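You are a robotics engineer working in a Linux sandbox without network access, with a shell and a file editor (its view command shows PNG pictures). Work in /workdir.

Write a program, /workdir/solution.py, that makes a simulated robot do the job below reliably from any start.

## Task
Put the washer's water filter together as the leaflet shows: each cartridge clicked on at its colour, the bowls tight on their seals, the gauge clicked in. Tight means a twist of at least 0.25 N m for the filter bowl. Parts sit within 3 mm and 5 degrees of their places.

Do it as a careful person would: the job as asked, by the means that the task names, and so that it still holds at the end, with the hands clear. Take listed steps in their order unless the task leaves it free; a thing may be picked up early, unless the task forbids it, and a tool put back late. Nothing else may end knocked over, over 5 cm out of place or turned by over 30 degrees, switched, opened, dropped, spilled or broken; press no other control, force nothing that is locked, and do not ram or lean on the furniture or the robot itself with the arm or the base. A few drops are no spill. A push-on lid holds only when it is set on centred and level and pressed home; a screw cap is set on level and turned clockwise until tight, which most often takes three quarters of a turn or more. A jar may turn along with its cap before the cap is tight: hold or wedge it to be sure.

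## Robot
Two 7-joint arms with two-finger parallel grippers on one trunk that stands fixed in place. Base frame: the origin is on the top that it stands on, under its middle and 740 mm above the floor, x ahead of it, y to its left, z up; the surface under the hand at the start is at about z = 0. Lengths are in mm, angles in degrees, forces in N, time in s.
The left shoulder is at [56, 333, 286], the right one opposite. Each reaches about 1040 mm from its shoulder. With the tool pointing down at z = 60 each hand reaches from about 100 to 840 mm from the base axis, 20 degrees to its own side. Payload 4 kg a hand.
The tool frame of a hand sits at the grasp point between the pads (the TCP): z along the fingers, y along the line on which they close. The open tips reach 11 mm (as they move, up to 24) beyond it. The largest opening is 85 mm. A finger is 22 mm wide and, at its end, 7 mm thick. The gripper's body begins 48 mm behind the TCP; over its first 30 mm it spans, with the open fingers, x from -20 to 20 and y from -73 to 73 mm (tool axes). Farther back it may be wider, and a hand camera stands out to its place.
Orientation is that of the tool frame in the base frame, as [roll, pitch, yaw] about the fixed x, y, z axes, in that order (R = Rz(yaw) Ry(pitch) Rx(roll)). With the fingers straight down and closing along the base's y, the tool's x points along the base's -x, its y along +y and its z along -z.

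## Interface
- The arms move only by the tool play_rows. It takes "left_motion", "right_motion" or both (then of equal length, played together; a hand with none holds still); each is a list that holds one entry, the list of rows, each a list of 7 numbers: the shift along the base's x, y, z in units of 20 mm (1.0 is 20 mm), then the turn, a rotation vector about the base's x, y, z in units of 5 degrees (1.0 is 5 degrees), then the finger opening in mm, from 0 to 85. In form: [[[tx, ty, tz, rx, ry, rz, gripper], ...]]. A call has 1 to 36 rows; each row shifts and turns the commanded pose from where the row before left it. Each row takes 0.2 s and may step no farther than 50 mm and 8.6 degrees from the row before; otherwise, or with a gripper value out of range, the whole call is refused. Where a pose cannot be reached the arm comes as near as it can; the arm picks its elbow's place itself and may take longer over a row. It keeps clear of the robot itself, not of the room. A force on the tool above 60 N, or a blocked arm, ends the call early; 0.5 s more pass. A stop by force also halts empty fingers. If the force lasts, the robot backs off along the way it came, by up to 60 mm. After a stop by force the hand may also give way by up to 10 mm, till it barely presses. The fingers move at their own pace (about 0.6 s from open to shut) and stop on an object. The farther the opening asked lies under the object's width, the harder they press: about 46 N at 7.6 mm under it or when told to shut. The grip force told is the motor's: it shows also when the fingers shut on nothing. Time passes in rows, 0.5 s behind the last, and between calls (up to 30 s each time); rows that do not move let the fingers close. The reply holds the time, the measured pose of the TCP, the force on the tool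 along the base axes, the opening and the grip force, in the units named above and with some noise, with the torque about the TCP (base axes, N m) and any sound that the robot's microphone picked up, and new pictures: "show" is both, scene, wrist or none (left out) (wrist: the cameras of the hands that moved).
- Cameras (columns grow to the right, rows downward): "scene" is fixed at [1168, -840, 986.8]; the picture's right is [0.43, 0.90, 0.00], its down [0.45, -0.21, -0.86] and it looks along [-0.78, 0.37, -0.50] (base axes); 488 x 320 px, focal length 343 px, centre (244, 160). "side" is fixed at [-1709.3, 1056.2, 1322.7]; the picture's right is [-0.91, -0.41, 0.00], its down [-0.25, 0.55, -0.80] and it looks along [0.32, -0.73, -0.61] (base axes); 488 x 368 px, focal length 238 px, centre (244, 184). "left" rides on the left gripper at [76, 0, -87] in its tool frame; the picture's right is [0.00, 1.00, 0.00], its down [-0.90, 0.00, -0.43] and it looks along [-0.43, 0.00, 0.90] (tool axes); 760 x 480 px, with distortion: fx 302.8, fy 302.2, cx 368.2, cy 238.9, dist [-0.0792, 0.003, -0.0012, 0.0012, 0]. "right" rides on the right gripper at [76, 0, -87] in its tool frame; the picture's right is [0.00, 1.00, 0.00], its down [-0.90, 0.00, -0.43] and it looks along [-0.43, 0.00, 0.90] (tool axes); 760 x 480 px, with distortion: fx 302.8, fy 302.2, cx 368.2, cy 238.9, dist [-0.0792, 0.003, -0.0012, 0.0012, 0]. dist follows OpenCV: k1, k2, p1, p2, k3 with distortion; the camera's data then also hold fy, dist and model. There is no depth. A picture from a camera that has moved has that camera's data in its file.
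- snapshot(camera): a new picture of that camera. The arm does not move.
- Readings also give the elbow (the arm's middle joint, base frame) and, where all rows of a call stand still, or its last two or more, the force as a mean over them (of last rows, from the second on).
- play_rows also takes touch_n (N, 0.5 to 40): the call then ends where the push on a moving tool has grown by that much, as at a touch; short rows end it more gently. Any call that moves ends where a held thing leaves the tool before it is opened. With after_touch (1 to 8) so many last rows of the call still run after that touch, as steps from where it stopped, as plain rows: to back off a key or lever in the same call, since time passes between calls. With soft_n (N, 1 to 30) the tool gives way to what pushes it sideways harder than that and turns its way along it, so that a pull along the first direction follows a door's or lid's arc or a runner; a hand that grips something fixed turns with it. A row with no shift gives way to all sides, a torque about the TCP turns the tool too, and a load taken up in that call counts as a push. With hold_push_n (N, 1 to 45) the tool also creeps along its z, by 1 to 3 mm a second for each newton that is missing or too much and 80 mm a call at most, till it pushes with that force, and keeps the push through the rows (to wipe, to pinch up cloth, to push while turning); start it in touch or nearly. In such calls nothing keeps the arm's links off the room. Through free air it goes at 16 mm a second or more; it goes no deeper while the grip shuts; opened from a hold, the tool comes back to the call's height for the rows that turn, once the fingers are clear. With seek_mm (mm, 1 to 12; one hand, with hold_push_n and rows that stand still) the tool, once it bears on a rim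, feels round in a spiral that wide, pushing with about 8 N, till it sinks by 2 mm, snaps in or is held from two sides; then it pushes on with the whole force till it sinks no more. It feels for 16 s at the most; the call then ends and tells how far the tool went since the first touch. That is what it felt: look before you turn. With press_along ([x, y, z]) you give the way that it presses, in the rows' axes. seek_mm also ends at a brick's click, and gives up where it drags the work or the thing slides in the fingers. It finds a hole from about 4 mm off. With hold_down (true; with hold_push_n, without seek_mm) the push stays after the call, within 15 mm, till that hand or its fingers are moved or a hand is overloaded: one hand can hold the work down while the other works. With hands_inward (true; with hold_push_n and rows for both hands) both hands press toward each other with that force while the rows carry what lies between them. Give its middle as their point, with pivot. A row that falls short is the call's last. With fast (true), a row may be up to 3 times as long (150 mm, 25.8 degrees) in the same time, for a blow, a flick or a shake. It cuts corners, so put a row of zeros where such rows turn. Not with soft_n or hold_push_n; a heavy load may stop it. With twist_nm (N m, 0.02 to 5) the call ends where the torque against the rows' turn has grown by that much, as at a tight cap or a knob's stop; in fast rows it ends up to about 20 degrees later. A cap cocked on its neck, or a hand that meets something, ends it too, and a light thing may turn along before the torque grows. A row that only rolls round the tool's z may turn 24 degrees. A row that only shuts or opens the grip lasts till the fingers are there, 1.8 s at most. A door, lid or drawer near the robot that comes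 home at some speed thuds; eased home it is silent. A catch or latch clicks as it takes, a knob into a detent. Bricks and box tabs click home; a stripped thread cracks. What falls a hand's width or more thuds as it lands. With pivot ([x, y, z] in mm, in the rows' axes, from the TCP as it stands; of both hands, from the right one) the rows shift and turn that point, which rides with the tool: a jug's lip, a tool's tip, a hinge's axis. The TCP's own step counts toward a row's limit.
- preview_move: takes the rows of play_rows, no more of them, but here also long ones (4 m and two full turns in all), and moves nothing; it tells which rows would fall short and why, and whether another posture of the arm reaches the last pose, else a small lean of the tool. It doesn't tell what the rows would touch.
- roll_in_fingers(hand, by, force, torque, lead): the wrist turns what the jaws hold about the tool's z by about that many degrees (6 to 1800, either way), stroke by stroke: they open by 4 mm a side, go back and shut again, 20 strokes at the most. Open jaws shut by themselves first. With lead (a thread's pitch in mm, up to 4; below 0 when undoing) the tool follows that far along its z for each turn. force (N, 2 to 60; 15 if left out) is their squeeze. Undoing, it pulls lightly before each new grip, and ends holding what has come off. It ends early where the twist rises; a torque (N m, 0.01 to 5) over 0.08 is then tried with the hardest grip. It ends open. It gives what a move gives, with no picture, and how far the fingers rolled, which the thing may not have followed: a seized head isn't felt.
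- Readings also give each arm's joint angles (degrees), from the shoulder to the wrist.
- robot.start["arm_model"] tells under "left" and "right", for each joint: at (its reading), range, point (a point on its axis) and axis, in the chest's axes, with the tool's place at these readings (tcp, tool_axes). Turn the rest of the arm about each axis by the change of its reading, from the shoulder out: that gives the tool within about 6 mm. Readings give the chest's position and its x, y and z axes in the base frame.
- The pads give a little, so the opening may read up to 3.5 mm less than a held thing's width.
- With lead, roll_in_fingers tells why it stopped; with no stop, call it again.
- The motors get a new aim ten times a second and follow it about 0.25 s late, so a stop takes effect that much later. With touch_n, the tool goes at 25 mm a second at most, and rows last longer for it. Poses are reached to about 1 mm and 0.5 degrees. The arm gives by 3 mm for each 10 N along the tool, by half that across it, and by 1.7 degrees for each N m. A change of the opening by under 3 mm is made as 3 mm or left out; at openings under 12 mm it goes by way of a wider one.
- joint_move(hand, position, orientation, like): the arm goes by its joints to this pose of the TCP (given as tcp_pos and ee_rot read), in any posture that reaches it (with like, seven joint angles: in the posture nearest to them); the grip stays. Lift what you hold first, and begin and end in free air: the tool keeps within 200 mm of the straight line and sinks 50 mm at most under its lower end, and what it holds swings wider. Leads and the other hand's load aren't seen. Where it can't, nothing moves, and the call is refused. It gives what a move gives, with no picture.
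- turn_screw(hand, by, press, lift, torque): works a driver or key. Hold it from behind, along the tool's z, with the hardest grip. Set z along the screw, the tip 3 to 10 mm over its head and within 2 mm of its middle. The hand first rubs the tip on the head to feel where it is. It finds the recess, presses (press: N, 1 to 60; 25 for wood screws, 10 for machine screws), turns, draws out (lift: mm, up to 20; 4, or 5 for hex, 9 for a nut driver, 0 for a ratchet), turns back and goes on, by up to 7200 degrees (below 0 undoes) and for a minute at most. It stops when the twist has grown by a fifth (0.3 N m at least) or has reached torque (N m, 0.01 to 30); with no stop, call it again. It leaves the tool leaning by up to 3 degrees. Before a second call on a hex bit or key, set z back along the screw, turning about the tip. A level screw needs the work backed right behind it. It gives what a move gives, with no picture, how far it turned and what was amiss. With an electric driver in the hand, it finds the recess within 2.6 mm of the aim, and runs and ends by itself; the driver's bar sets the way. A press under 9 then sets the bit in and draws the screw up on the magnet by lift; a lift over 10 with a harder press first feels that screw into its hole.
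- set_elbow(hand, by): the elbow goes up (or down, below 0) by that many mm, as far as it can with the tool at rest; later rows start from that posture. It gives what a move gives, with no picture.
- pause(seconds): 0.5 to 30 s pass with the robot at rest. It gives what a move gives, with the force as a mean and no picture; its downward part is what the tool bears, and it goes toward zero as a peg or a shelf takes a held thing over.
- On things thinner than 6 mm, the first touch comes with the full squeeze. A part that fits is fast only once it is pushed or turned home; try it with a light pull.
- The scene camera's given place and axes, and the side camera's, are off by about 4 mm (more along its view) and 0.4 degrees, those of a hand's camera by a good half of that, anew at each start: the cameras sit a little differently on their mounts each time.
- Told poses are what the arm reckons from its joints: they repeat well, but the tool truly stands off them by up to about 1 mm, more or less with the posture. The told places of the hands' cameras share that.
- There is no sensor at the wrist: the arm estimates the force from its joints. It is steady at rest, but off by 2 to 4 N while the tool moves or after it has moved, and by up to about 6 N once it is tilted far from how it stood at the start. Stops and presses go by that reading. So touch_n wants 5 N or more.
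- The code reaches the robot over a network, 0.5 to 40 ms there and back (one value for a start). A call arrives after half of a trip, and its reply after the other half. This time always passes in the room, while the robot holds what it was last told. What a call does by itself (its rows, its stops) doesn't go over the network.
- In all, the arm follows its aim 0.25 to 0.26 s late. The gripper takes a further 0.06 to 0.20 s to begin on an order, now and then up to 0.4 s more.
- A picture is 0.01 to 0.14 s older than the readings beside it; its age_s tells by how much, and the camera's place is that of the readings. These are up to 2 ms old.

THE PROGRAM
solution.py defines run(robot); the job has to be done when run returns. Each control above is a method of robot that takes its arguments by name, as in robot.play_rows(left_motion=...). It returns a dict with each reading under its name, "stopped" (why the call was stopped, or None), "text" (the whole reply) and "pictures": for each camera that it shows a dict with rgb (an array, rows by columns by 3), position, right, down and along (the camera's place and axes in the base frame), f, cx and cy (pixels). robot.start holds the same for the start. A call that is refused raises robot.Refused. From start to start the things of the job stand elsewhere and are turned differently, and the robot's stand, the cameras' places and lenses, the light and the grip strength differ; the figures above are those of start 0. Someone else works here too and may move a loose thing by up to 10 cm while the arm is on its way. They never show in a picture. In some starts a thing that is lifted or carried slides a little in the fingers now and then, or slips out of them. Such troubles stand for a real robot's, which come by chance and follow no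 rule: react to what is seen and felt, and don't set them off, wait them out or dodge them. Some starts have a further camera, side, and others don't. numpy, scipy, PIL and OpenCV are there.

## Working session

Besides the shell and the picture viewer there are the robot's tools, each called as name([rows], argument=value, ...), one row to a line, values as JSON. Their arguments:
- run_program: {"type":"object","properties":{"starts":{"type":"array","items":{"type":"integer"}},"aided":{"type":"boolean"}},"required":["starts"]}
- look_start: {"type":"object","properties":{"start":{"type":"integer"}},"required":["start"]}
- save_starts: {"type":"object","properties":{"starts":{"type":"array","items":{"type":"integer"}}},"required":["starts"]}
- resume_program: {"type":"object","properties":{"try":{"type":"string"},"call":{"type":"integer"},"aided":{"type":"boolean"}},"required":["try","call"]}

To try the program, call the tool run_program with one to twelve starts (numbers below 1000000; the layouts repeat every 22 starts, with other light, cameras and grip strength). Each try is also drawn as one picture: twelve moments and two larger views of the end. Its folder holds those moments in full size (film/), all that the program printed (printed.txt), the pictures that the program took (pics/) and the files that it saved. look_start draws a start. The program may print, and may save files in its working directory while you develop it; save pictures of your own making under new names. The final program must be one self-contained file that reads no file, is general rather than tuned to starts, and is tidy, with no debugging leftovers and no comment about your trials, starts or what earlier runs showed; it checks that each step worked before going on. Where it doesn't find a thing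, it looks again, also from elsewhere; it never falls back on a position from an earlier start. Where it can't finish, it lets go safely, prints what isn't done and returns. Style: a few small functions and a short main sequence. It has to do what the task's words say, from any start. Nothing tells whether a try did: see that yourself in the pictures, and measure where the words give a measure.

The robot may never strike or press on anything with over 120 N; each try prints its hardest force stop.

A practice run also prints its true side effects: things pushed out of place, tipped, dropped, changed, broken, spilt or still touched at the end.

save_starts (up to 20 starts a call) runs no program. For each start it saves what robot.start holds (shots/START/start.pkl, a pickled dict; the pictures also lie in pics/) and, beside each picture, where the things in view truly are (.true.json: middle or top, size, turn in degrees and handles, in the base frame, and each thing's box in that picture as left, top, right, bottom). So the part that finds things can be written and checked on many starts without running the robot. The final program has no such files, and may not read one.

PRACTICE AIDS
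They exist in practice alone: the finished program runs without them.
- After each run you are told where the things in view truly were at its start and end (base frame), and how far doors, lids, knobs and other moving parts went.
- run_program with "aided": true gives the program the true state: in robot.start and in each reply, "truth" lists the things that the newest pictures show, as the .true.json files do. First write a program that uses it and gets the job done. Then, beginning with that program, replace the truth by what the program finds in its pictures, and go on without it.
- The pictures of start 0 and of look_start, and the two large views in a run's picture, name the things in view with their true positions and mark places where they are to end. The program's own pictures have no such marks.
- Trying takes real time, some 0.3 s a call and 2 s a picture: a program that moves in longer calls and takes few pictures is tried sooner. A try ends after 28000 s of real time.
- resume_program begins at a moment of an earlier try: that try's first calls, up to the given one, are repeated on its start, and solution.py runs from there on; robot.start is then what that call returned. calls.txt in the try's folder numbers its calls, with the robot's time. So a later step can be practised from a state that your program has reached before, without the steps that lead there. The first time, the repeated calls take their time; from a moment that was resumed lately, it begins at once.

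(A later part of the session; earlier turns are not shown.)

```bash
cd /workdir && cat src/d_search.py src/e_arm.py src/f_motion.py
```

```text
# ---------------------------------------------------------------- finding things

CELL = 4
CORNER, CELLS = np.array([20.0, -760, 0]), (170, 356, 32)
CUES = ("red", "yellow", "wood", "dark", "white", "blue", "tint", "edges")


def ramp(value, low, high):
    return np.clip((value - low) / (high - low), 0, 1)


def table_tone(views):
    """The table's colour in one camera's pictures; all other colours are judged against it."""
    spots = lattice(range(100, 450, 10), range(-500, 450, 10), [0])
    tones = np.vstack([view.look_up(view.tones, spots)[view.look_up(view.clear, spots) == 1] for view in views])
    return np.median(tones - tones[:, 1:2], 0) + np.median(tones[:, 1])


def cue_maps(view, table):
    tones = view.tones - table
    light = tones[..., 1]
    warm, cool = tones[..., 0] - light, tones[..., 2] - light
    colour = np.hypot(warm - 0.05, cool)
    bright = cv2.morphologyEx(tones[..., 0] - 2 * np.maximum(colour - 0.1, 0), cv2.MORPH_TOPHAT, np.ones((71, 71)))
    tint = cv2.morphologyEx(tones[..., 0], cv2.MORPH_BLACKHAT, np.ones((101, 101)))
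    slope = np.hypot(*np.gradient(light))
    return np.dstack([ramp(tones @ RED, 0.15, 0.45), ramp(tones @ YELLOW, 0.45, 0.75), ramp(warm - cool, 0.2, 0.4),
                      ramp(-light - 1.5 * colour, 0.3, 0.65),
                      ramp(bright, 0.05, 0.3) * ramp(colour, 0.25, 0.12) * ramp(light, -0.1, 0.2),
                      ramp(tones @ BLUE, 0.2, 0.5), ramp(tint, 0.1, 0.3), cv2.blur(ramp(slope, 0.015, 0.05), (3, 3))])


def cell_points():
    return np.float32(CORNER + CELL * np.moveaxis(np.indices(CELLS, np.float32), 0, -1))


def cue_volumes(views):
    """For each cue and each cell of the room above the table: in what share of the pictures it shows there."""
    points, total = cell_points(), np.zeros(CELLS + (len(CUES) + 1,), np.float32)
    for view in views:
        table = table_tone([other for other in views if other.mount is view.mount])
        maps = np.float32(np.dstack([cue_maps(view, table), np.ones_like(view.clear)]) * view.clear[..., None])
        total += view.look_up(maps, points)
    return {cue: total[..., i] / np.maximum(total[..., -1], 3) for i, cue in enumerate(CUES)}


def tube(radius, heights, count=8):
    return np.vstack([radius * spokes(count) + height * UP for height in heights])


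def lying(step):
    return frame(heading(np.arange(0, 360, step)), UP)


def patterns(kind):
    """How a thing shows in the volumes: its stances, their heights and (cue, weight, points) terms."""
    upright = np.eye(3)[None]
    if kind == "head":
        body = np.vstack([lattice((-116, -42, 42, 116), (-28, -12, 12, 27), [36]), NECKS + [0, -28, 36]])
        rest = np.vstack([lattice((-128, 128), (-40, 25), [36]), lattice(range(-100, 101, 40), (-58, 46), [36]),
                          NECKS + LABEL + 14 * X, NECKS + LABEL - 14 * X])
        return [(turn(UP, np.arange(0, 360, 3)), (0, 0), [("blue", 1, body), ("blue", -1, rest),
                                                          ("wood", 0.2, PORT + tube(7, [22], 4))])]
    if kind == "leaflet":
        page, beside = (lattice((6, 30, 60, 90), ys, [0]) @ PAGE.T for ys in ((-190, -150, 150, 190), (-260, -230, 230, 260)))
        return [(turn(UP, np.arange(-36, 37, 2)), (0, 0),
                 [("edges", 1, outline(kind, UP)[::2, :3]), ("edges", -0.5, lattice([-12], range(-200, 201, 50), [0])),
                  ("edges", 0.5, page), ("edges", -1, beside)])]
    if kind == "ring":
        tilted = frame(UP + np.vstack([[0, 0, 0], 0.35 * spokes(6), 0.9 * spokes(8)]), Y)
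        return [(tilted, (0, 60), [("red", 1, tube(25.5, [0], 16)), ("red", -0.5, tube(14, [0])), ("red", -0.5, tube(36, [0]))])]
    if kind == "gauge":
        leaning = frame(UP + 1.3 * spokes(12), UP)
        dial = [("white", 1, tube(10, [15])), ("white", -1, tube(26, [15], 12))]
        stem = [("yellow", 1, tube(2, (-12, -6, 0), 3)), ("yellow", -1, tube(14, (-10, 9))), ("tint", 0.3, tube(13, [9]))]
        return [(np.vstack([upright, leaning]), (12, 60), dial), (upright * [1, -1, -1], (16, 28), stem),
                *((stances, (16, 56), stem) for stances in np.split(lying(15), 8))]
    cue, (radius, half) = {"sediment": "white", "carbon": "dark", "resin": "yellow", "bowl": "tint"}[kind], SIZES[kind]
    along = np.linspace(7 - half, half - 7, 5)
    flanks = np.vstack([lattice((-radius - 9, radius + 9), [0], along), lattice((-8, 8), [0], (-half - 11, half + 11))])
    body = [(cue, 1, lattice((7 - radius, radius - 7), [0], along)), (cue, -1, flanks)]
    standing = (upright, (half, half + 50), [(cue, 1, tube(radius - 7, along[::2], 4)), (cue, -1, tube(radius + 10, along[::2], 6))])
    if kind != "bowl":
        return [standing, (lying(12)[:15], (radius, radius + 50), body)]
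    collar = [("blue", 1, tube(26, [-38], 12)), ("blue", -0.5, tube(24, (-58, -18), 6))]
    return [standing] + [(lying(12), (24, 76), collar + [(cue, share * weight, points) for _, weight, points in body])
                         for share in (0.3, 1.5)]


def match_pattern(volumes, stances, heights, terms):
    """For each place on the table: the best score of the pattern, and its stance and height."""
    pad = int(max(norm(points).max() for _, _, points in terms) / CELL) + 2
    padded = {cue: np.pad(np.moveaxis(volumes[cue], 2, 0), pad, "edge") for cue, _, _ in terms}
    low, high = np.array(heights) // CELL

    def mean(volume, points):
        cells = np.int32(np.round(points / CELL)) + pad
        return sum(volume[z + low:z + high + 1, x:x + CELLS[0], y:y + CELLS[1]] for x, y, z in cells) / len(cells)

    best, chosen, level = np.zeros((3,) + CELLS[:2])
    for index, stance in enumerate(stances):
        score = sum(weight * mean(padded[cue], points @ stance.T) for cue, weight, points in terms)
        better = score.max(0) > best
        best[better], chosen[better], level[better] = score[:, better].max(0), index, score[:, better].argmax(0) + low
    return best, np.int32(chosen), level


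def candidates(kind, volumes, count, taken=()):
    """The likeliest poses of a thing outside of the taken solids; match holds the pattern's score."""
    found = []
    for stances, heights, terms in patterns(kind):
        best, chosen, level = match_pattern(volumes, stances, heights, terms)
        peaks = np.argwhere((best == ndimage.maximum_filter(best, 7)) & (best > 0.12))
        things = [Thing(kind, CORNER + CELL * np.array([x, y, level[x, y]]), stances[chosen[x, y]], best[x, y]) for x, y in peaks]
        things = [thing for thing in things if all(solid.distance(thing.centre) > 0 for solid in taken)]
        found += sorted(things, key=lambda thing: -thing.match)[:count]
    return found


def refine(thing, views, spread, tries, basis=np.eye(3)):
    """Fit again from nearby poses, as one fit may stop at the wrong edges."""
    rng = np.random.default_rng(0)
    for jolt in rng.normal(size=(tries, 6)) * spread * 0.6:
        other = fit(thing.moved(basis @ jolt[:3], basis @ jolt[3:]), views, spread, basis)
        thing = max(thing, other, key=lambda one: one.match)
    return thing


def search(kind, views, volumes, count=1, taken=(), spread=FREE):
    """The best distinct finds of a kind, judged by their colours and their outline together."""
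    def merit(score, thing):
        return thing.match + 0.2 * score + (min(thing.lowest + 4, 0) / 20 if kind in SIZES else 0)

    rough = [(guess.match, fit(guess, views, spread)) for guess in candidates(kind, volumes, count + 5, taken)]
    rough = sorted(rough, key=lambda pair: -merit(*pair))[:3 * count + 1]
    fine, found = [(score, refine(thing, views, spread, 5)) for score, thing in rough], []
    for _, thing in sorted(fine, key=lambda pair: -merit(*pair)):
        if all(norm(thing.centre - other.centre) > 30 and norm(thing.foot - other.foot) > 25 for other in found):
            found.append(thing)
        if len(found) == count:
            break
    return found


def mean_tone(points, views):
    """The log RGB of a patch in each picture that shows all of it."""
    return np.array([view.look_up(view.tones, points).mean(0) for view in views if view.look_up(view.clear, points).min() == 1])


def label_order(head, views):
    """The kind of cartridge for each neck, by the colours of the labels: orange, white and black."""
    patches = [head.at(neck + LABEL + lattice(range(-24, 25, 4), (-4, 0, 4), [0])) for neck in NECKS]
    tones = np.array([np.median(mean_tone(patch, views), 0) for patch in patches])
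    orange = (tones @ YELLOW).argmax()
    white = np.where(np.arange(3) == orange, -np.inf, tones @ LIGHT).argmax()
    return ["resin" if i == orange else "sediment" if i == white else "carbon" for i in range(3)]


def hole_shade(cartridge, views):
    """How much darker the middle of the end that goes down is than its rim, or None where no picture tells."""
    shades = []
    for view in views:
        if angle_between(view.eye - cartridge.foot, -cartridge.axis) < 68:
            rim, middle = (mean_tone(cartridge.at(tube(radius, [-39], 12)), [view]) for radius in (11.5, 2.5))
            if len(rim) and len(middle):
                shades.append((rim - middle)[0] @ LIGHT)
    return np.median(shades) if shades else None


def table_sides(volumes):
    """Where the table ends on the right and on the left."""
    lines, ys = volumes["edges"][20:-20, :, 0].mean(0), CORNER[1] + CELL * np.arange(CELLS[1])
    return [ys[(lines * (side * ys > 420)).argmax()] for side in (-1, 1)]


def laundry(volumes, taken):
    """The heap of blue cloth on the table, as the widest drum that fits into it."""
    spots = cell_points()[:, :, 5]
    cloth = (volumes["blue"][:, :, 5] > 0.4) & (clearance(spots[..., None, :] + 40 * UP, 0, taken) > 10)
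    room = CELL * ndimage.distance_transform_edt(np.pad(ndimage.binary_closing(cloth, iterations=2), 1))[1:-1, 1:-1]
    widest = np.unravel_index(room.argmax(), room.shape)
    return [Cylinder(spots[widest] * [1, 1, 0], UP, room.max(), 90)] if room.max() > 55 else []


def clearings(volumes, taken):
    """Spots on the table with nothing but bare table around them."""
    busy = (volumes["edges"][:, :, 0] > 0.45) | (volumes["wood"][:, :, 2] > 0.4) | (volumes["blue"][:, :, 2] > 0.4)
    room, spots = CELL * ndimage.distance_transform_edt(~busy)[::8, ::8], cell_points()[::8, ::8, 0]
    return np.float64(spots[(room > 48) & (clearance(spots[..., None, :] + 99 * UP, 0, taken) > 70) & (spots[..., 0] < 560)])


# ---------------------------------------------------------------- the robot's body

CAMERA_AT = np.array([76.0, 0, -87])
MAST = [Cylinder(np.array([0.0, 0, 50]), UP, 62, 60), Box(np.array([-30.0, 0, 90]), np.eye(3), (90, 35, 30)),
        Rod(np.array([-30.0, 0, 100]), np.array([-115.0, 0, 900]), 30)]
DRYING_RACK = Box(np.array([720.0, 340, 900]), np.eye(3), (490, 120, 240))
ROOM = np.array([[-260, -780, -100], [760, 780, 900]])


def tip_reach(opening):
    """How far the fingertips stand out beyond the TCP; they swing on an arc."""
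    return np.sqrt(57.15 ** 2 - (opening / 2 - 5.2) ** 2) - 32.8


def finger_balls(opening):
    """Balls (x, y, z, radius in the tool frame) that fill the two fingers."""
    balls = [(x, 4, 4, 4) for x in (-7, 0, 7)]
    balls += [(x, out, depth, radius) for x in (-5, 5) for out, depth, radius in
              ((6, 11, 6), (7, 19, 7), (7, 28, 7), (9, 37, 9), (21, 47, 12), (8, 52, 12))]
    return np.array([(x, side * (opening / 2 + out), tip_reach(opening) - depth, radius)
                     for side in (-1, 1) for x, out, depth, radius in balls])


def body_balls(opening):
    """Balls that fill the gripper's linkage, its housing and its camera, with a margin."""
    balls = [(0, side * y, z, radius) for side in (-1, 1) for y, z, radius in
             ((34 + opening / 3, -50, 19), (52, -72, 21), (50, -90, 22), (22, -70, 23))]
    balls += [(x, y, -61, 13) for x in (-9, 9) for y in (-11, 11)]
    balls += [(0, 0, -102, 44), (0, 0, -140, 50), (-40, 0, -94, 22), (-40, 0, -114, 22),
              (50, 0, -106, 18), (78, -12, -94, 24), (78, 12, -94, 24), (62, -25, -155, 27), (62, 25, -155, 27)]
    return np.array(balls, float)


def hand_balls(opening):
    return np.vstack([finger_balls(opening), body_balls(opening)])


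def mask_balls(opening):
    """Balls that cover what the hand hides of its own camera's picture."""
    linkage = [(x, side * y, z, radius) for x in (-8, 8) for side in (-1, 1) for y, z, radius in
               ((25 + opening * 0.45, -45, 11), (42 + opening / 5, -58, 12), (54, -72, 14), (10 + opening / 3, -52, 12))]
    palm = [(x, y, z, 13) for x, z in ((8, -58), (20, -74)) for y in (-24, -8, 8, 24)]
    return np.vstack([finger_balls(opening) + [0, 0, 0, 2], linkage, palm])


def euler_zyz(turns, sign):
    middle = sign * np.arccos(np.clip(turns[..., 2, 2], -1, 1))
    first = np.arctan2(sign * turns[..., 1, 2], sign * turns[..., 0, 2])
    last = np.arctan2(sign * turns[..., 2, 1], -sign * turns[..., 2, 0])
    return np.degrees(np.stack([first, middle, last], -1))


class Chain:
    """Kinematics of one arm. Every method takes arrays of postures or poses."""

    def __init__(self, start, side):
        model, chest = start["arm_model"][side], np.array(start["chest axes"])
        self.at, self.limits = np.array(model["at"]), np.array(model["range"])
        self.points = np.array(model["point"]) @ chest + start["chest position"]
        self.axes = unit(np.array(model["axis"]) @ chest)
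        self.tcp, self.tool = read_pose(start, side)
        points, axes, tcp, tool = self.forward(np.zeros(7))
        self.base = frame(UP, axes[1])
        self.signs = np.sign([axes[j] @ self.base[:, 1 if j % 2 else 2] for j in range(7)])
        self.shoulder = np.r_[points[0, :2], points[1, 2]]
        self.upper, self.fore, self.hand = np.diff([points[1, 2], points[3, 2], points[5, 2], tcp[2]])
        self.flange = self.base.T @ tool
        self.column = Rod(self.shoulder * [1, 1, 0], self.shoulder, 56)

    def forward(self, joints):
        """Joint points, joint axes, TCP and tool frame."""
        total, shift, points, axes = np.eye(3), np.zeros(joints.shape[:-1] + (3,)), [], []
        for j in range(7):
            points.append(total @ self.points[j] + shift)
            total = total @ turn(self.axes[j], joints[..., j] - self.at[j])
            axes.append(total @ self.axes[j])
            shift = points[-1] - total @ self.points[j]
        return np.stack(points, -2), np.stack(axes, -2), total @ self.tcp + shift, total @ self.tool

    def follow(self, joints, place, tool):
        """The least change of posture that reaches a pose, and how far it still falls short."""
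        for step in range(5):
            points, axes, tcp, now = self.forward(joints)
            error = np.concatenate([(place - tcp) / 300, np.radians(rotvec(tool @ flipped(now)))], -1)
            if step == 4:
                return joints, 300 * norm(error)
            rates = np.concatenate([np.cross(axes, tcp[..., None, :] - points) / 300, axes], -1)
            pull = np.linalg.solve(flipped(rates) @ rates + 1e-4 * np.eye(6), error[..., None])
            joints = joints + np.clip(np.degrees(rates @ pull)[..., 0], -20, 20)

    def postures(self, places, tools, swivels=range(-80, 81, 20)):
        """Elbow-up postures for the poses, as (index of the pose, joint angles)."""
        reach = (places - self.hand * tools[:, :, 2] - self.shoulder) @ self.base
        bend = (dot(reach, reach) - self.upper ** 2 - self.fore ** 2) / (2 * self.upper * self.fore)
        index = np.flatnonzero(np.abs(bend) < 0.99)
        bend, line = np.degrees(np.arccos(bend[index])), unit(reach[index])
        inner = self.upper * UP + self.fore * turn(Y, bend) @ UP
        level = unit(np.cross(UP, line))
        found = []
        for swivel, lean in product(np.radians(swivels), (1, -1)):
            hinge = np.cos(swivel) * level + np.sin(swivel) * np.cross(line, level)
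            upper = frame(line, hinge) @ flipped(frame(inner, Y))
            rest = flipped(self.base @ upper @ turn(Y, bend)) @ tools[index] @ self.flange.T
            found.append(np.c_[euler_zyz(upper, lean), bend, euler_zyz(rest, 1)] * self.signs)
        index, joints = np.tile(index, len(found)), np.vstack(found)
        keep = self.slack(joints) > 0
        return index[keep], joints[keep]

    def slack(self, joints):
        """Degrees left to the nearest joint limit; the stretched elbow counts as one."""
        room = np.minimum(joints - self.limits[:, 0], self.limits[:, 1] - joints)
        return np.minimum(room.min(-1), np.abs(joints[..., 3]) - 12)

    def rods(self, joints):
        points, _, tcp, tool = self.forward(joints)
        camera = tcp + tool @ CAMERA_AT
        return [self.column, Rod(points[1], points[3], 62),
                Rod(points[3], points[5], 58), Rod(points[5], tcp, 60), Rod(points[6], camera, 40)]

    def balls(self, joints, on_tool):
        """Centres and radii of balls that fill the links, followed by those that ride on the tool."""
        points, _, tcp, tool = self.forward(joints)
        path = np.concatenate([points[..., [1, 3, 5], :], (tcp - 170 * tool[..., 2])[..., None, :]], -2)
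        shares = np.linspace(0.2, 1, 5)[:, None]
        links = [path[..., [j], :] + shares * (path[..., [j + 1], :] - path[..., [j], :]) for j in range(3)]
        centres = np.concatenate(links + [tcp[..., None, :] + on_tool[:, :3] @ flipped(tool)], -2)
        return centres, np.r_[np.repeat([62, 56, 50], 5), on_tool[:, 3]]

    def freedom(self, centres, radii):
        """Least gap that these balls keep to the arm's own column and upper arm, and to the bounds of the room."""
        own = (self.column.distance(centres) - radii)[..., 6:].min(-1)
        upper = (norm(centres[..., 13:, None, :] - centres[..., None, :4, :]).min(-1) - radii[13:] - 50).min(-1)
        walls = (np.minimum(centres - ROOM[0], ROOM[1] - centres).min(-1) - radii).min(-1)
        return np.minimum(np.minimum(own, upper), walls)

    def clearance(self, joints, solids, on_tool):
        centres, radii = self.balls(joints, on_tool)
        return np.minimum(clearance(centres, radii, solids), self.freedom(centres, radii))


def read_pose(reply, side):
    turned = Rotation.from_euler("xyz", reply[side + "_ee_rot"], degrees=True)
    return np.array(reply[side + "_tcp_pos"], float), turned.as_matrix()


# ---------------------------------------------------------------- moving an arm

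JOINT_WEIGHTS = np.array([1, 1.3, 1, 1, 0.6, 0.7, 0.3])


def find_route(limb, start, goal, solids, balls, rng):
    """Postures with free straight lines between them that lead to the goal, by two random trees."""
    ends = np.array([start, goal])
    gaps, slack = limb.clearance(ends, solids, balls) - 3, min(limb.slack(ends).min(), 5)

    def advance(first, last):
        joints = np.linspace(first, last, int(np.abs(last - first).max() / 3) + 2)
        away = norm((joints[:, None] - ends) * JOINT_WEIGHTS)
        wanted = np.minimum((gaps + np.maximum(away - 12, 0) / 2).min(-1), 20)
        free = (limb.slack(joints) >= slack) & (limb.clearance(joints, solids, balls) > wanted)
        return last if free.all() else joints[max(free.argmin() - 3, 0)]

    def grow(tree, aim):
        path = tree[norm((np.array([path[-1] for path in tree]) - aim) * JOINT_WEIGHTS).argmin()]
        tree.append(path + [advance(path[-1], aim)])
        return tree[-1][-1]

    if advance(start, goal) is goal:
        return [goal]
    trees = [[start]], [[goal]]
    for attempt in range(600):
        near, far = trees[attempt % 2], trees[1 - attempt % 2]
        reached = grow(near, near[rng.integers(len(near))][-1] + rng.normal(size=7) * rng.uniform(10, 50))
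        if grow(far, reached) is reached:
            rest, route = trees[0][-1][1:] + trees[1][-1][-2::-1], [start]
            while rest:
                skip = next((i for i in range(len(rest) - 1, 0, -1) if advance(route[-1], rest[i]) is rest[i]), 0)
                route, rest = route + [rest[skip]], rest[skip + 1:]
            return route[1:]
    raise Setback("no free way for the arm")


class Arm:
    """One arm with its gripper and its camera. held is the part in the fingers, in the tool's frame."""

    def __init__(self, robot, side):
        self.robot, self.side, self.chain = robot, side, Chain(robot.start, side)
        self.mount, self.opening, self.held, self.parked = np.zeros(6), 85, None, False
        self.read(robot.start)
        self.free_height = self.place[2]

    def read(self, reply):
        self.place, self.tool = read_pose(reply, self.side)
        self.joints, self.width, self.force, self.torque = (
            np.array(reply[f"{self.side}_{name}"]) for name in ("joint angles", "width", "contact_force", "ft_torque"))
        self.stopped, self.text = reply.get("stopped"), reply.get("text", "")

    def call(self, control, **arguments):
        try:
            self.read(control(**arguments))
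        except self.robot.Refused as refusal:
            raise Setback(f"refused: {refusal}") from None
        if self.held and (self.width < 2 or "left the tool" in (self.stopped or "")):
            kind, self.held = self.held.kind, None
            raise Setback(f"the {kind} slipped out of the fingers")

    @property
    def part(self):
        """The held part in the base frame."""
        return replace(self.held, centre=self.place + self.tool @ self.held.centre, axes=self.tool @ self.held.axes)

    def hold(self, part):
        self.held = replace(part, centre=(part.centre - self.place) @ self.tool, axes=self.tool.T @ part.axes)

    def balls(self):
        return np.vstack([hand_balls(self.width)] + ([self.held.balls()] if self.held else []))

    def view(self):
        picture, balls = self.robot.snapshot(camera=self.side)["pictures"][self.side], mask_balls(self.width)
        return View(picture, self.mount, np.c_[self.place + balls[:, :3] @ self.tool.T, balls[:, 3]])

    def play(self, shift, swing, count, **options):
        """Shift and turn the tool in so many equal rows."""
        row = [float(value) for value in (*shift / count / 20, *swing / count / 5, self.opening)]
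        self.call(self.robot.play_rows, **{self.side + "_motion": [[row] * count]}, **options)

    def stay(self, count=2, **options):
        self.play(np.zeros(3), np.zeros(3), count, **options)

    def roll(self, angle, step, **options):
        """Turn the upright tool about its own axis."""
        self.play(np.zeros(3), angle * UP, int(abs(angle) / step) + 1, **options)

    def grip(self, opening):
        self.opening = opening
        self.stay()

    def let_go(self, opening):
        self.held = None
        self.grip(min(opening, 85))

    def move(self, place, tool=None, step=25, **options):
        """Go straight to a pose."""
        shift, swing = place - self.place, np.zeros(3) if tool is None else rotvec(tool @ self.tool.T)
        self.play(shift, swing, int(np.clip(np.ceil(max(norm(shift) / step, norm(swing) / 8)), 1, 36)), **options)

    def settle(self, place, tool=None, within=0.7):
        """Go straight to a pose through free air and take out what the arm misses it by."""
        for _ in range(3):
            self.move(place, tool)
            if self.stopped:
                raise Setback(self.stopped)
            if norm(place - self.place) < within:
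                return
        if norm(place - self.place) > within + 3:
            raise Setback("the arm does not reach its aim")

    def lower(self, place, tool=None, touch=7):
        """Go down to a place till something is touched; gives how far above it the tool ends."""
        for _ in range(2):
            self.move(place, tool, step=5, touch_n=touch)
            if not self.stopped or self.place[2] - place[2] < 10:
                break
        return self.place[2] - place[2]

    def rise(self):
        """Go straight back up to where the last travel ended."""
        if self.place[2] < self.free_height - 5:
            self.settle(np.r_[self.place[:2], self.free_height], within=6)

    def travel(self, goal, solids, rng):
        """Go by the joints to a posture, keeping clear of the solids."""
        balls = self.balls()
        for attempt in range(4):
            try:
                for joints in find_route(self.chain, self.joints, goal, solids, balls, rng):
                    for share in np.arange(np.abs(joints - self.joints)[:6].max() // (45 / (1 + attempt)) + 1, 0, -1):
                        self.swing_to(self.joints + (joints - self.joints) / share)
                return
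            except Setback:
                if attempt == 3 or self.stopped or len(balls) != len(self.balls()):
                    raise

    def swing_to(self, joints):
        place, tool = self.chain.forward(joints)[2:]
        self.call(self.robot.joint_move, hand=self.side, position=place.tolist(), like=joints.tolist(),
                  orientation=Rotation.from_matrix(tool).as_euler("xyz", degrees=True).tolist())
        self.free_height = self.place[2]
        if self.stopped or np.abs(self.joints - joints).max() > 30:
            raise Setback(self.stopped or "the arm took another posture")
```

```bash
cd /workdir && cat src/g_plan.py src/h_scene.py
```

```text
# ---------------------------------------------------------------- choosing grasps and postures

DOWN = np.diag([-1.0, 1.0, -1.0])
SPINS = turn(UP, np.arange(0, 360, 15))
RISE = 110
WRIST_BALLS = body_balls(85)[12:]


@dataclass
class Grasps:
    """Poses of the tool in a part's frame, how undesirable each is, and the opening with which it comes."""
    places: np.ndarray
    tools: np.ndarray
    costs: np.ndarray
    openings: np.ndarray

    def around(self, thing):
        """Every grasp at every spin about the thing's axis, in the base frame."""
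        axes = frame(thing.axis, UP if abs(thing.axis[2]) < 0.9 else Y) @ SPINS
        return thing.centre + apply(axes, self.places[:, None]), axes @ self.tools[:, None]


@dataclass(eq=False)
class Way:
    """A pose of an arm's tool, and the posture from which the tool comes straight down to it."""
    cost: float
    arm: Arm
    place: np.ndarray
    tool: np.ndarray
    opening: float
    hover: np.ndarray


def grasps_of(kind):
    """Rings are taken by their wall and the other parts across their axis, leaning by some angle from it."""
    radius, half = SIZES[kind]
    if kind == "ring":
        rows = [(25.5 * X, tip_reach(6) - 2.3, frame(turn(Y, lean) @ -UP, side * X), lean, 16)
                for lean, side in product((0, 8, 15, 22, 30), (1, -1))]
    else:
        rows = []
        for lean, side, height, depth, spare in product((0, 15, 30, 45, 55, 65, 80, 130), (1, -1),
                                                        [8.5] if kind == "gauge" else (8, 22), (0, 7, 14, 19), (14, 7)):
            cost = lean / 10 + 8 * (side < 0 and lean > 20) + (14 - spare) + depth / 2 * (kind != "gauge" or lean > 20)
            behind = (half - height) * abs(np.cos(np.radians(lean))) - depth
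            if (depth < 15 or lean < 20) and behind < min(26, 42 - radius * np.sin(np.radians(lean))):
                rows.append(((height if lean < 90 or kind == "gauge" else -height) * UP, depth,
                             frame(turn(Y, -lean) @ -UP, side * Y), cost, 2 * radius + spare))
        if kind in CARTRIDGES:
            rows += [(0 * UP, 3, frame(X, side * UP), 10, 85) for side in (1, -1)]
    points, depths, tools, costs, openings = map(np.array, zip(*rows))
    return Grasps(points - depths[:, None] * tools[:, :, 2], tools, costs, openings)


def held_grasp(arm, opening):
    tool = arm.held.axes.T
    return Grasps(-(tool @ arm.held.centre)[None], tool[None], np.zeros(1), np.array([opening]))


def lowest_point(places, tools, balls):
    return places[..., 2] + (tools[..., 2, :] @ balls[:, :3].T - balls[:, 3]).min(-1)


def crowding(places, tools, balls, solids, floor, rise):
    """How near the hand comes to the solids on its way down to the poses; infinite where it would meet one."""
    costs = np.where(lowest_point(places, tools, balls) > floor, 0.0, np.inf)
    for lifts in ([0], [lift for lift in (0, 8, 17, 28, 42, 60, 85, 110) if lift <= rise]):
        free = np.isfinite(costs)
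        centres = places[free][:, None] + balls[:, :3] @ flipped(tools[free])
        centres, costs[free] = np.float32(centres[:, None] + np.multiply.outer(lifts, UP)[:, None]), 0
        for solid in solids:
            near = solid.distance(centres[:, 0]).min(-1) < rise + 70 if len(lifts) > 1 else slice(None)
            gaps = np.full(len(centres), 99.0)
            gaps[near] = (solid.distance(centres[near]) - balls[:, 3]).min((1, 2))
            costs[free] += np.where(gaps > 0, 40 * np.exp(-np.abs(gaps) / 5), np.inf)
    return costs


def strain(arm, joints, solids):
    """How near a posture is to the joints' limits, and its links to the solids."""
    centres, radii = arm.chain.balls(joints, WRIST_BALLS)
    slack, gap = arm.chain.slack(joints), np.minimum(arm.chain.freedom(centres, radii),
                                                     clearance(centres[..., :15, :], radii[:15], solids))
    return np.where((slack > 4) & (gap > 0), 25 * np.exp(-np.abs(slack) / 8) + 30 * np.exp(-np.abs(gap) / 15), np.inf)


def cheapest_of_each(groups, costs, count):
    order = np.lexsort((costs, groups))
    rank = np.arange(len(order)) - np.searchsorted(groups[order], groups[order])
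    return order[(rank < count) & np.isfinite(costs[order])]


def find_ways(arms, places, tools, openings, solids, floor=2, rise=RISE):
    """For each arm and each row of poses, the cheapest way to one pose of that row."""
    costs = np.zeros(places.shape[:2])
    for opening in set(openings):
        rows = np.equal(openings, opening)
        costs[rows] = crowding(places[rows], tools[rows], hand_balls(opening), solids, floor, rise)
    rows = np.nonzero(np.isfinite(costs))[0]
    places, tools, costs, ways = *(values[np.isfinite(costs)] for values in (places, tools, costs)), {}
    for arm in arms:
        others = [solid for solid in solids if solid is not arm.chain.column]
        index, joints = arm.chain.postures(places, tools)
        total = costs[index] + angle_between(tools[index, :, 2], -UP) / 12 + norm((joints - arm.joints) * JOINT_WEIGHTS) / 25
        keep = cheapest_of_each(rows[index], total + 25 * np.exp(-arm.chain.slack(joints) / 8), 60)
        index, total, joints = index[keep], total[keep] + strain(arm, joints[keep], others), joints[keep]
        keep = cheapest_of_each(rows[index], total, 8)
        index, (hover, miss) = index[keep], arm.chain.follow(joints[keep], places[index[keep]] + rise * UP, tools[index[keep]])
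        total = np.where(miss < 1, total[keep] + strain(arm, hover, others) / 2, np.inf)
        for i in cheapest_of_each(rows[index], total, 1):
            row = rows[index[i]]
            ways[arm.side, row] = Way(total[i], arm, places[index[i]], tools[index[i]], openings[row], hover[i])
    return ways


def cheapest(ways, purpose):
    ways = list(ways)
    if not ways:
        raise Setback(f"no arm can {purpose}")
    return min(ways, key=lambda way: way.cost)


# ---------------------------------------------------------------- the scene

UNSURVEYED = [span((0, -700, -30), (600, 700, 130)), span((530, -700, 0), (730, 700, 270))]
LOW_THINGS = span((60, -700, -30), (700, 700, 85))
OUTLOOKS = {"left": [(300, 400, 0), (290, 230, 0), (250, 50, 0), (330, 50, 180), (350, 230, 180), (350, 400, 180)],
            "right": [(290, -480, 0), (280, -300, 0), (250, -110, 0), (330, -110, 180), (350, -300, 180), (350, -480, 180)]}
LEAST_MATCH = {"head": 0.5, "leaflet": 0.4, "ring": 0.5, "bowl": 0.5, "gauge": 0.62, **dict.fromkeys(CARTRIDGES, 0.6)}
SEAT_HEIGHT = {"ring": 38, "bowl": 85, "gauge": 26.5, **dict.fromkeys(CARTRIDGES, 75)}


@dataclass(eq=False)
class Step:
    kind: str
    spot: np.ndarray
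    placed: bool = False
    done: bool = False

    def seat(self, head, above=0):
        return Thing(self.kind, head.at(self.spot) + (SEAT_HEIGHT[self.kind] + above) * UP, head.axes)


class Scene:
    """What is known of the table, and the two arms that move about over it."""

    def __init__(self, robot):
        self.arms = [Arm(robot, side) for side in OUTLOOKS]
        self.rng, self.surveys = np.random.default_rng(0), 0
        self.head, self.views, self.loose, self.phases = None, [], [], []
        self.table_sides, self.standing, self.cloth = (-800, 460), UNSURVEYED, []

    def room(self):
        return MAST + [DRYING_RACK] + ironing_solids(self.table_sides[1]) + [arm.chain.column for arm in self.arms]

    def solids(self, without=None, give=0):
        """Everything that is in the way. Loose parts and cloth may be brushed by so many mm."""
        fitted = [step.seat(self.head, 0 if step.done else 4).solid() for phase in self.phases for step in phase
                  if step.placed and step is not without]
        loose = [part.solid(give) for part in self.loose if part is not without]
        cloth = [replace(heap, radius=heap.radius - 4 * give) for heap in self.cloth]
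        return self.room() + self.standing + (head_solids(self.head) if self.head else []) + fitted + loose + cloth

    def open_steps(self):
        return next(filter(None, ([step for step in phase if not step.done] for phase in self.phases)), [])

    def other(self, arm):
        return self.arms[arm is self.arms[0]]

    def travel(self, arm, goal):
        other = self.other(arm)
        solids = [solid for solid in self.solids() if solid is not arm.chain.column]
        arm.parked = False
        arm.travel(goal, solids + [LOW_THINGS] + other.chain.rods(other.joints), self.rng)

    def park(self, arm, rods=()):
        """Take an arm to its own side, as far as can be from the rods and from the other arm."""
        other, outward = self.other(arm), np.sign(arm.chain.shoulder[1])
        spots = lattice((-40, 120, 280, 400), outward * np.array([470, 560, 640]), (270, 380))
        places, tools = np.repeat(spots, 4, 0)[:, None], np.tile(SPINS[::6] @ DOWN, (len(spots), 1, 1))[:, None]
        ways = find_ways([arm], places, tools, [85] * len(places), self.solids(), rise=0).values()
        for way in ways:
            gap = clearance(*arm.chain.balls(way.hover, WRIST_BALLS), [*rods, *other.chain.rods(other.joints)])
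            way.cost += 100 * np.exp(-gap / 40) + 10 * (arm.chain.clearance(way.hover, self.room()[:-2], WRIST_BALLS) < 40)
        self.travel(arm, cheapest(ways, "get out of the way").hover)
        arm.parked = True

    def go(self, way):
        """Bring the way's arm to where it hovers, with the other arm out of its way."""
        other, rods = self.other(way.arm), way.arm.chain.rods(way.hover)
        if not other.parked or clearance(*other.chain.balls(other.joints, WRIST_BALLS), rods) < 60:
            self.park(other, rods)
        if way.opening != way.arm.opening and not way.arm.held:
            way.arm.grip(way.opening)
        self.travel(way.arm, way.hover)
        return way.arm

    def uncovered(self, head, views, held=None):
        """The pictures without the parts that hide the head."""
        covers = [step.seat(head, 4) for phase in self.phases[1:] for step in phase if step.placed]
        balls = [ball for thing in covers + ([held] if held and held.kind != "ring" else []) for ball in thing.balls()]
        return [view.without(balls) for view in views]

    def find_head(self, views, volumes):
        heads = search("head", views, volumes, spread=FLAT)
        if not self.phases:
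            return [calibrate(head, views, [arm.mount for arm in self.arms]) for head in heads]
        heads = [refine(head, self.uncovered(head, views), FLAT, 3) for head in heads + [self.head]]
        return [max(heads, key=lambda head: head.match)]

    def measure_head(self, views, held=None):
        """Follow the head, which is loose and may have shifted."""
        views = self.uncovered(self.head, views, held)
        head = fit(self.head, views, (3, 3, 1e-3, 1e-3, 1e-3, 1), reaches=(4, 3, 2, 2, 1.5))
        if head.match > 0.55:
            self.head = head
        elif head.match < 0.3 and sum(len(trace(head, view, 2)[0]) for view in views) > 70:
            raise Setback("the head is not where it was")

    def look_round(self):
        """Pictures of the whole table; every further round takes them from other places."""
        self.standing, self.loose, self.views = UNSURVEYED, [], []
        for arm in self.arms:
            for x, y, yaw in OUTLOOKS[arm.side] + self.rng.uniform(-1, 1, (6, 3)) * [45, 60, 30] * (self.surveys > 0):
                places, tools = np.array([[[x, y, 250], [x + 40, y, 280]]]), np.array([[turn(UP, yaw) @ DOWN] * 2])
                for way in find_ways([arm], places, tools, [85], self.solids(), rise=0).values():
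                    self.views.append(self.go(way).view())
        self.surveys += 1

    def survey(self):
        self.look_round()
        self.read_table(self.views)

    def read_table(self, views):
        volumes = cue_volumes(views)
        head = found(self.find_head(views, volumes), "head")[0]
        if not self.phases:
            volumes = cue_volumes(views)
            self.phases = [[Step(kind, neck) for kind, neck in zip(kinds, NECKS)]
                           for kinds in (["ring"] * 3, label_order(head, views), ["bowl"] * 3)] + [[Step("gauge", PORT)]]
        leaflets = search("leaflet", views, volumes, spread=(8, 40, 1e-3, 1e-3, 1e-3, 3))
        self.head, self.table_sides = head, table_sides(volumes)
        self.standing = leaflet_solids(found(leaflets, "leaflet")[0])
        beyond = [span((-900, self.table_sides[1], -99), (900, 2000, 900)), span((-900, -2000, -99), (900, self.table_sides[0], 900))]
        self.cloth = laundry(volumes, self.standing + [head.box((0, 0, 0), (150, 70, 99))])
        self.clearings = clearings(volumes, beyond)
        for step in self.open_steps():
            step.placed = step.placed and (step.kind != "ring" or ring_is_seated(step, head, views))
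        wanted = [step.kind for phase in self.phases for step in phase if not step.placed]
        for kind in dict.fromkeys(wanted):
            finds = search(kind, views, volumes, wanted.count(kind), self.solids() + beyond)
            self.loose += [levelled(part) for part in finds if part.match > LEAST_MATCH[kind]]


def found(things, name):
    things = [thing for thing in things if thing.match > LEAST_MATCH[thing.kind]]
    if not things:
        raise Setback(f"the {name} was not found")
    return things


def ring_is_seated(step, head, views):
    seat = step.seat(head)
    ring = fit(seat, views, (2, 2, 5, 3, 3, 1))
    return ring.match > 0.4 and norm((ring.centre - seat.centre)[:2]) < 3 and angle_between(ring.axis, UP) < 7


def levelled(part):
    """A part that nearly lies or stands on its support does so exactly; a ring has no wrong way up."""
    part = part.reversed() if part.kind == "ring" and part.axis[2] < 0 else part
    for axis in (UP, -UP, unit(part.axis * [1, 1, 0])):
        if angle_between(part.axis, axis) < (6 if axis[2] else 3.5) and axis.any():
            return replace(part, axes=frame(axis, part.axes[:, 1]))
    return part
```

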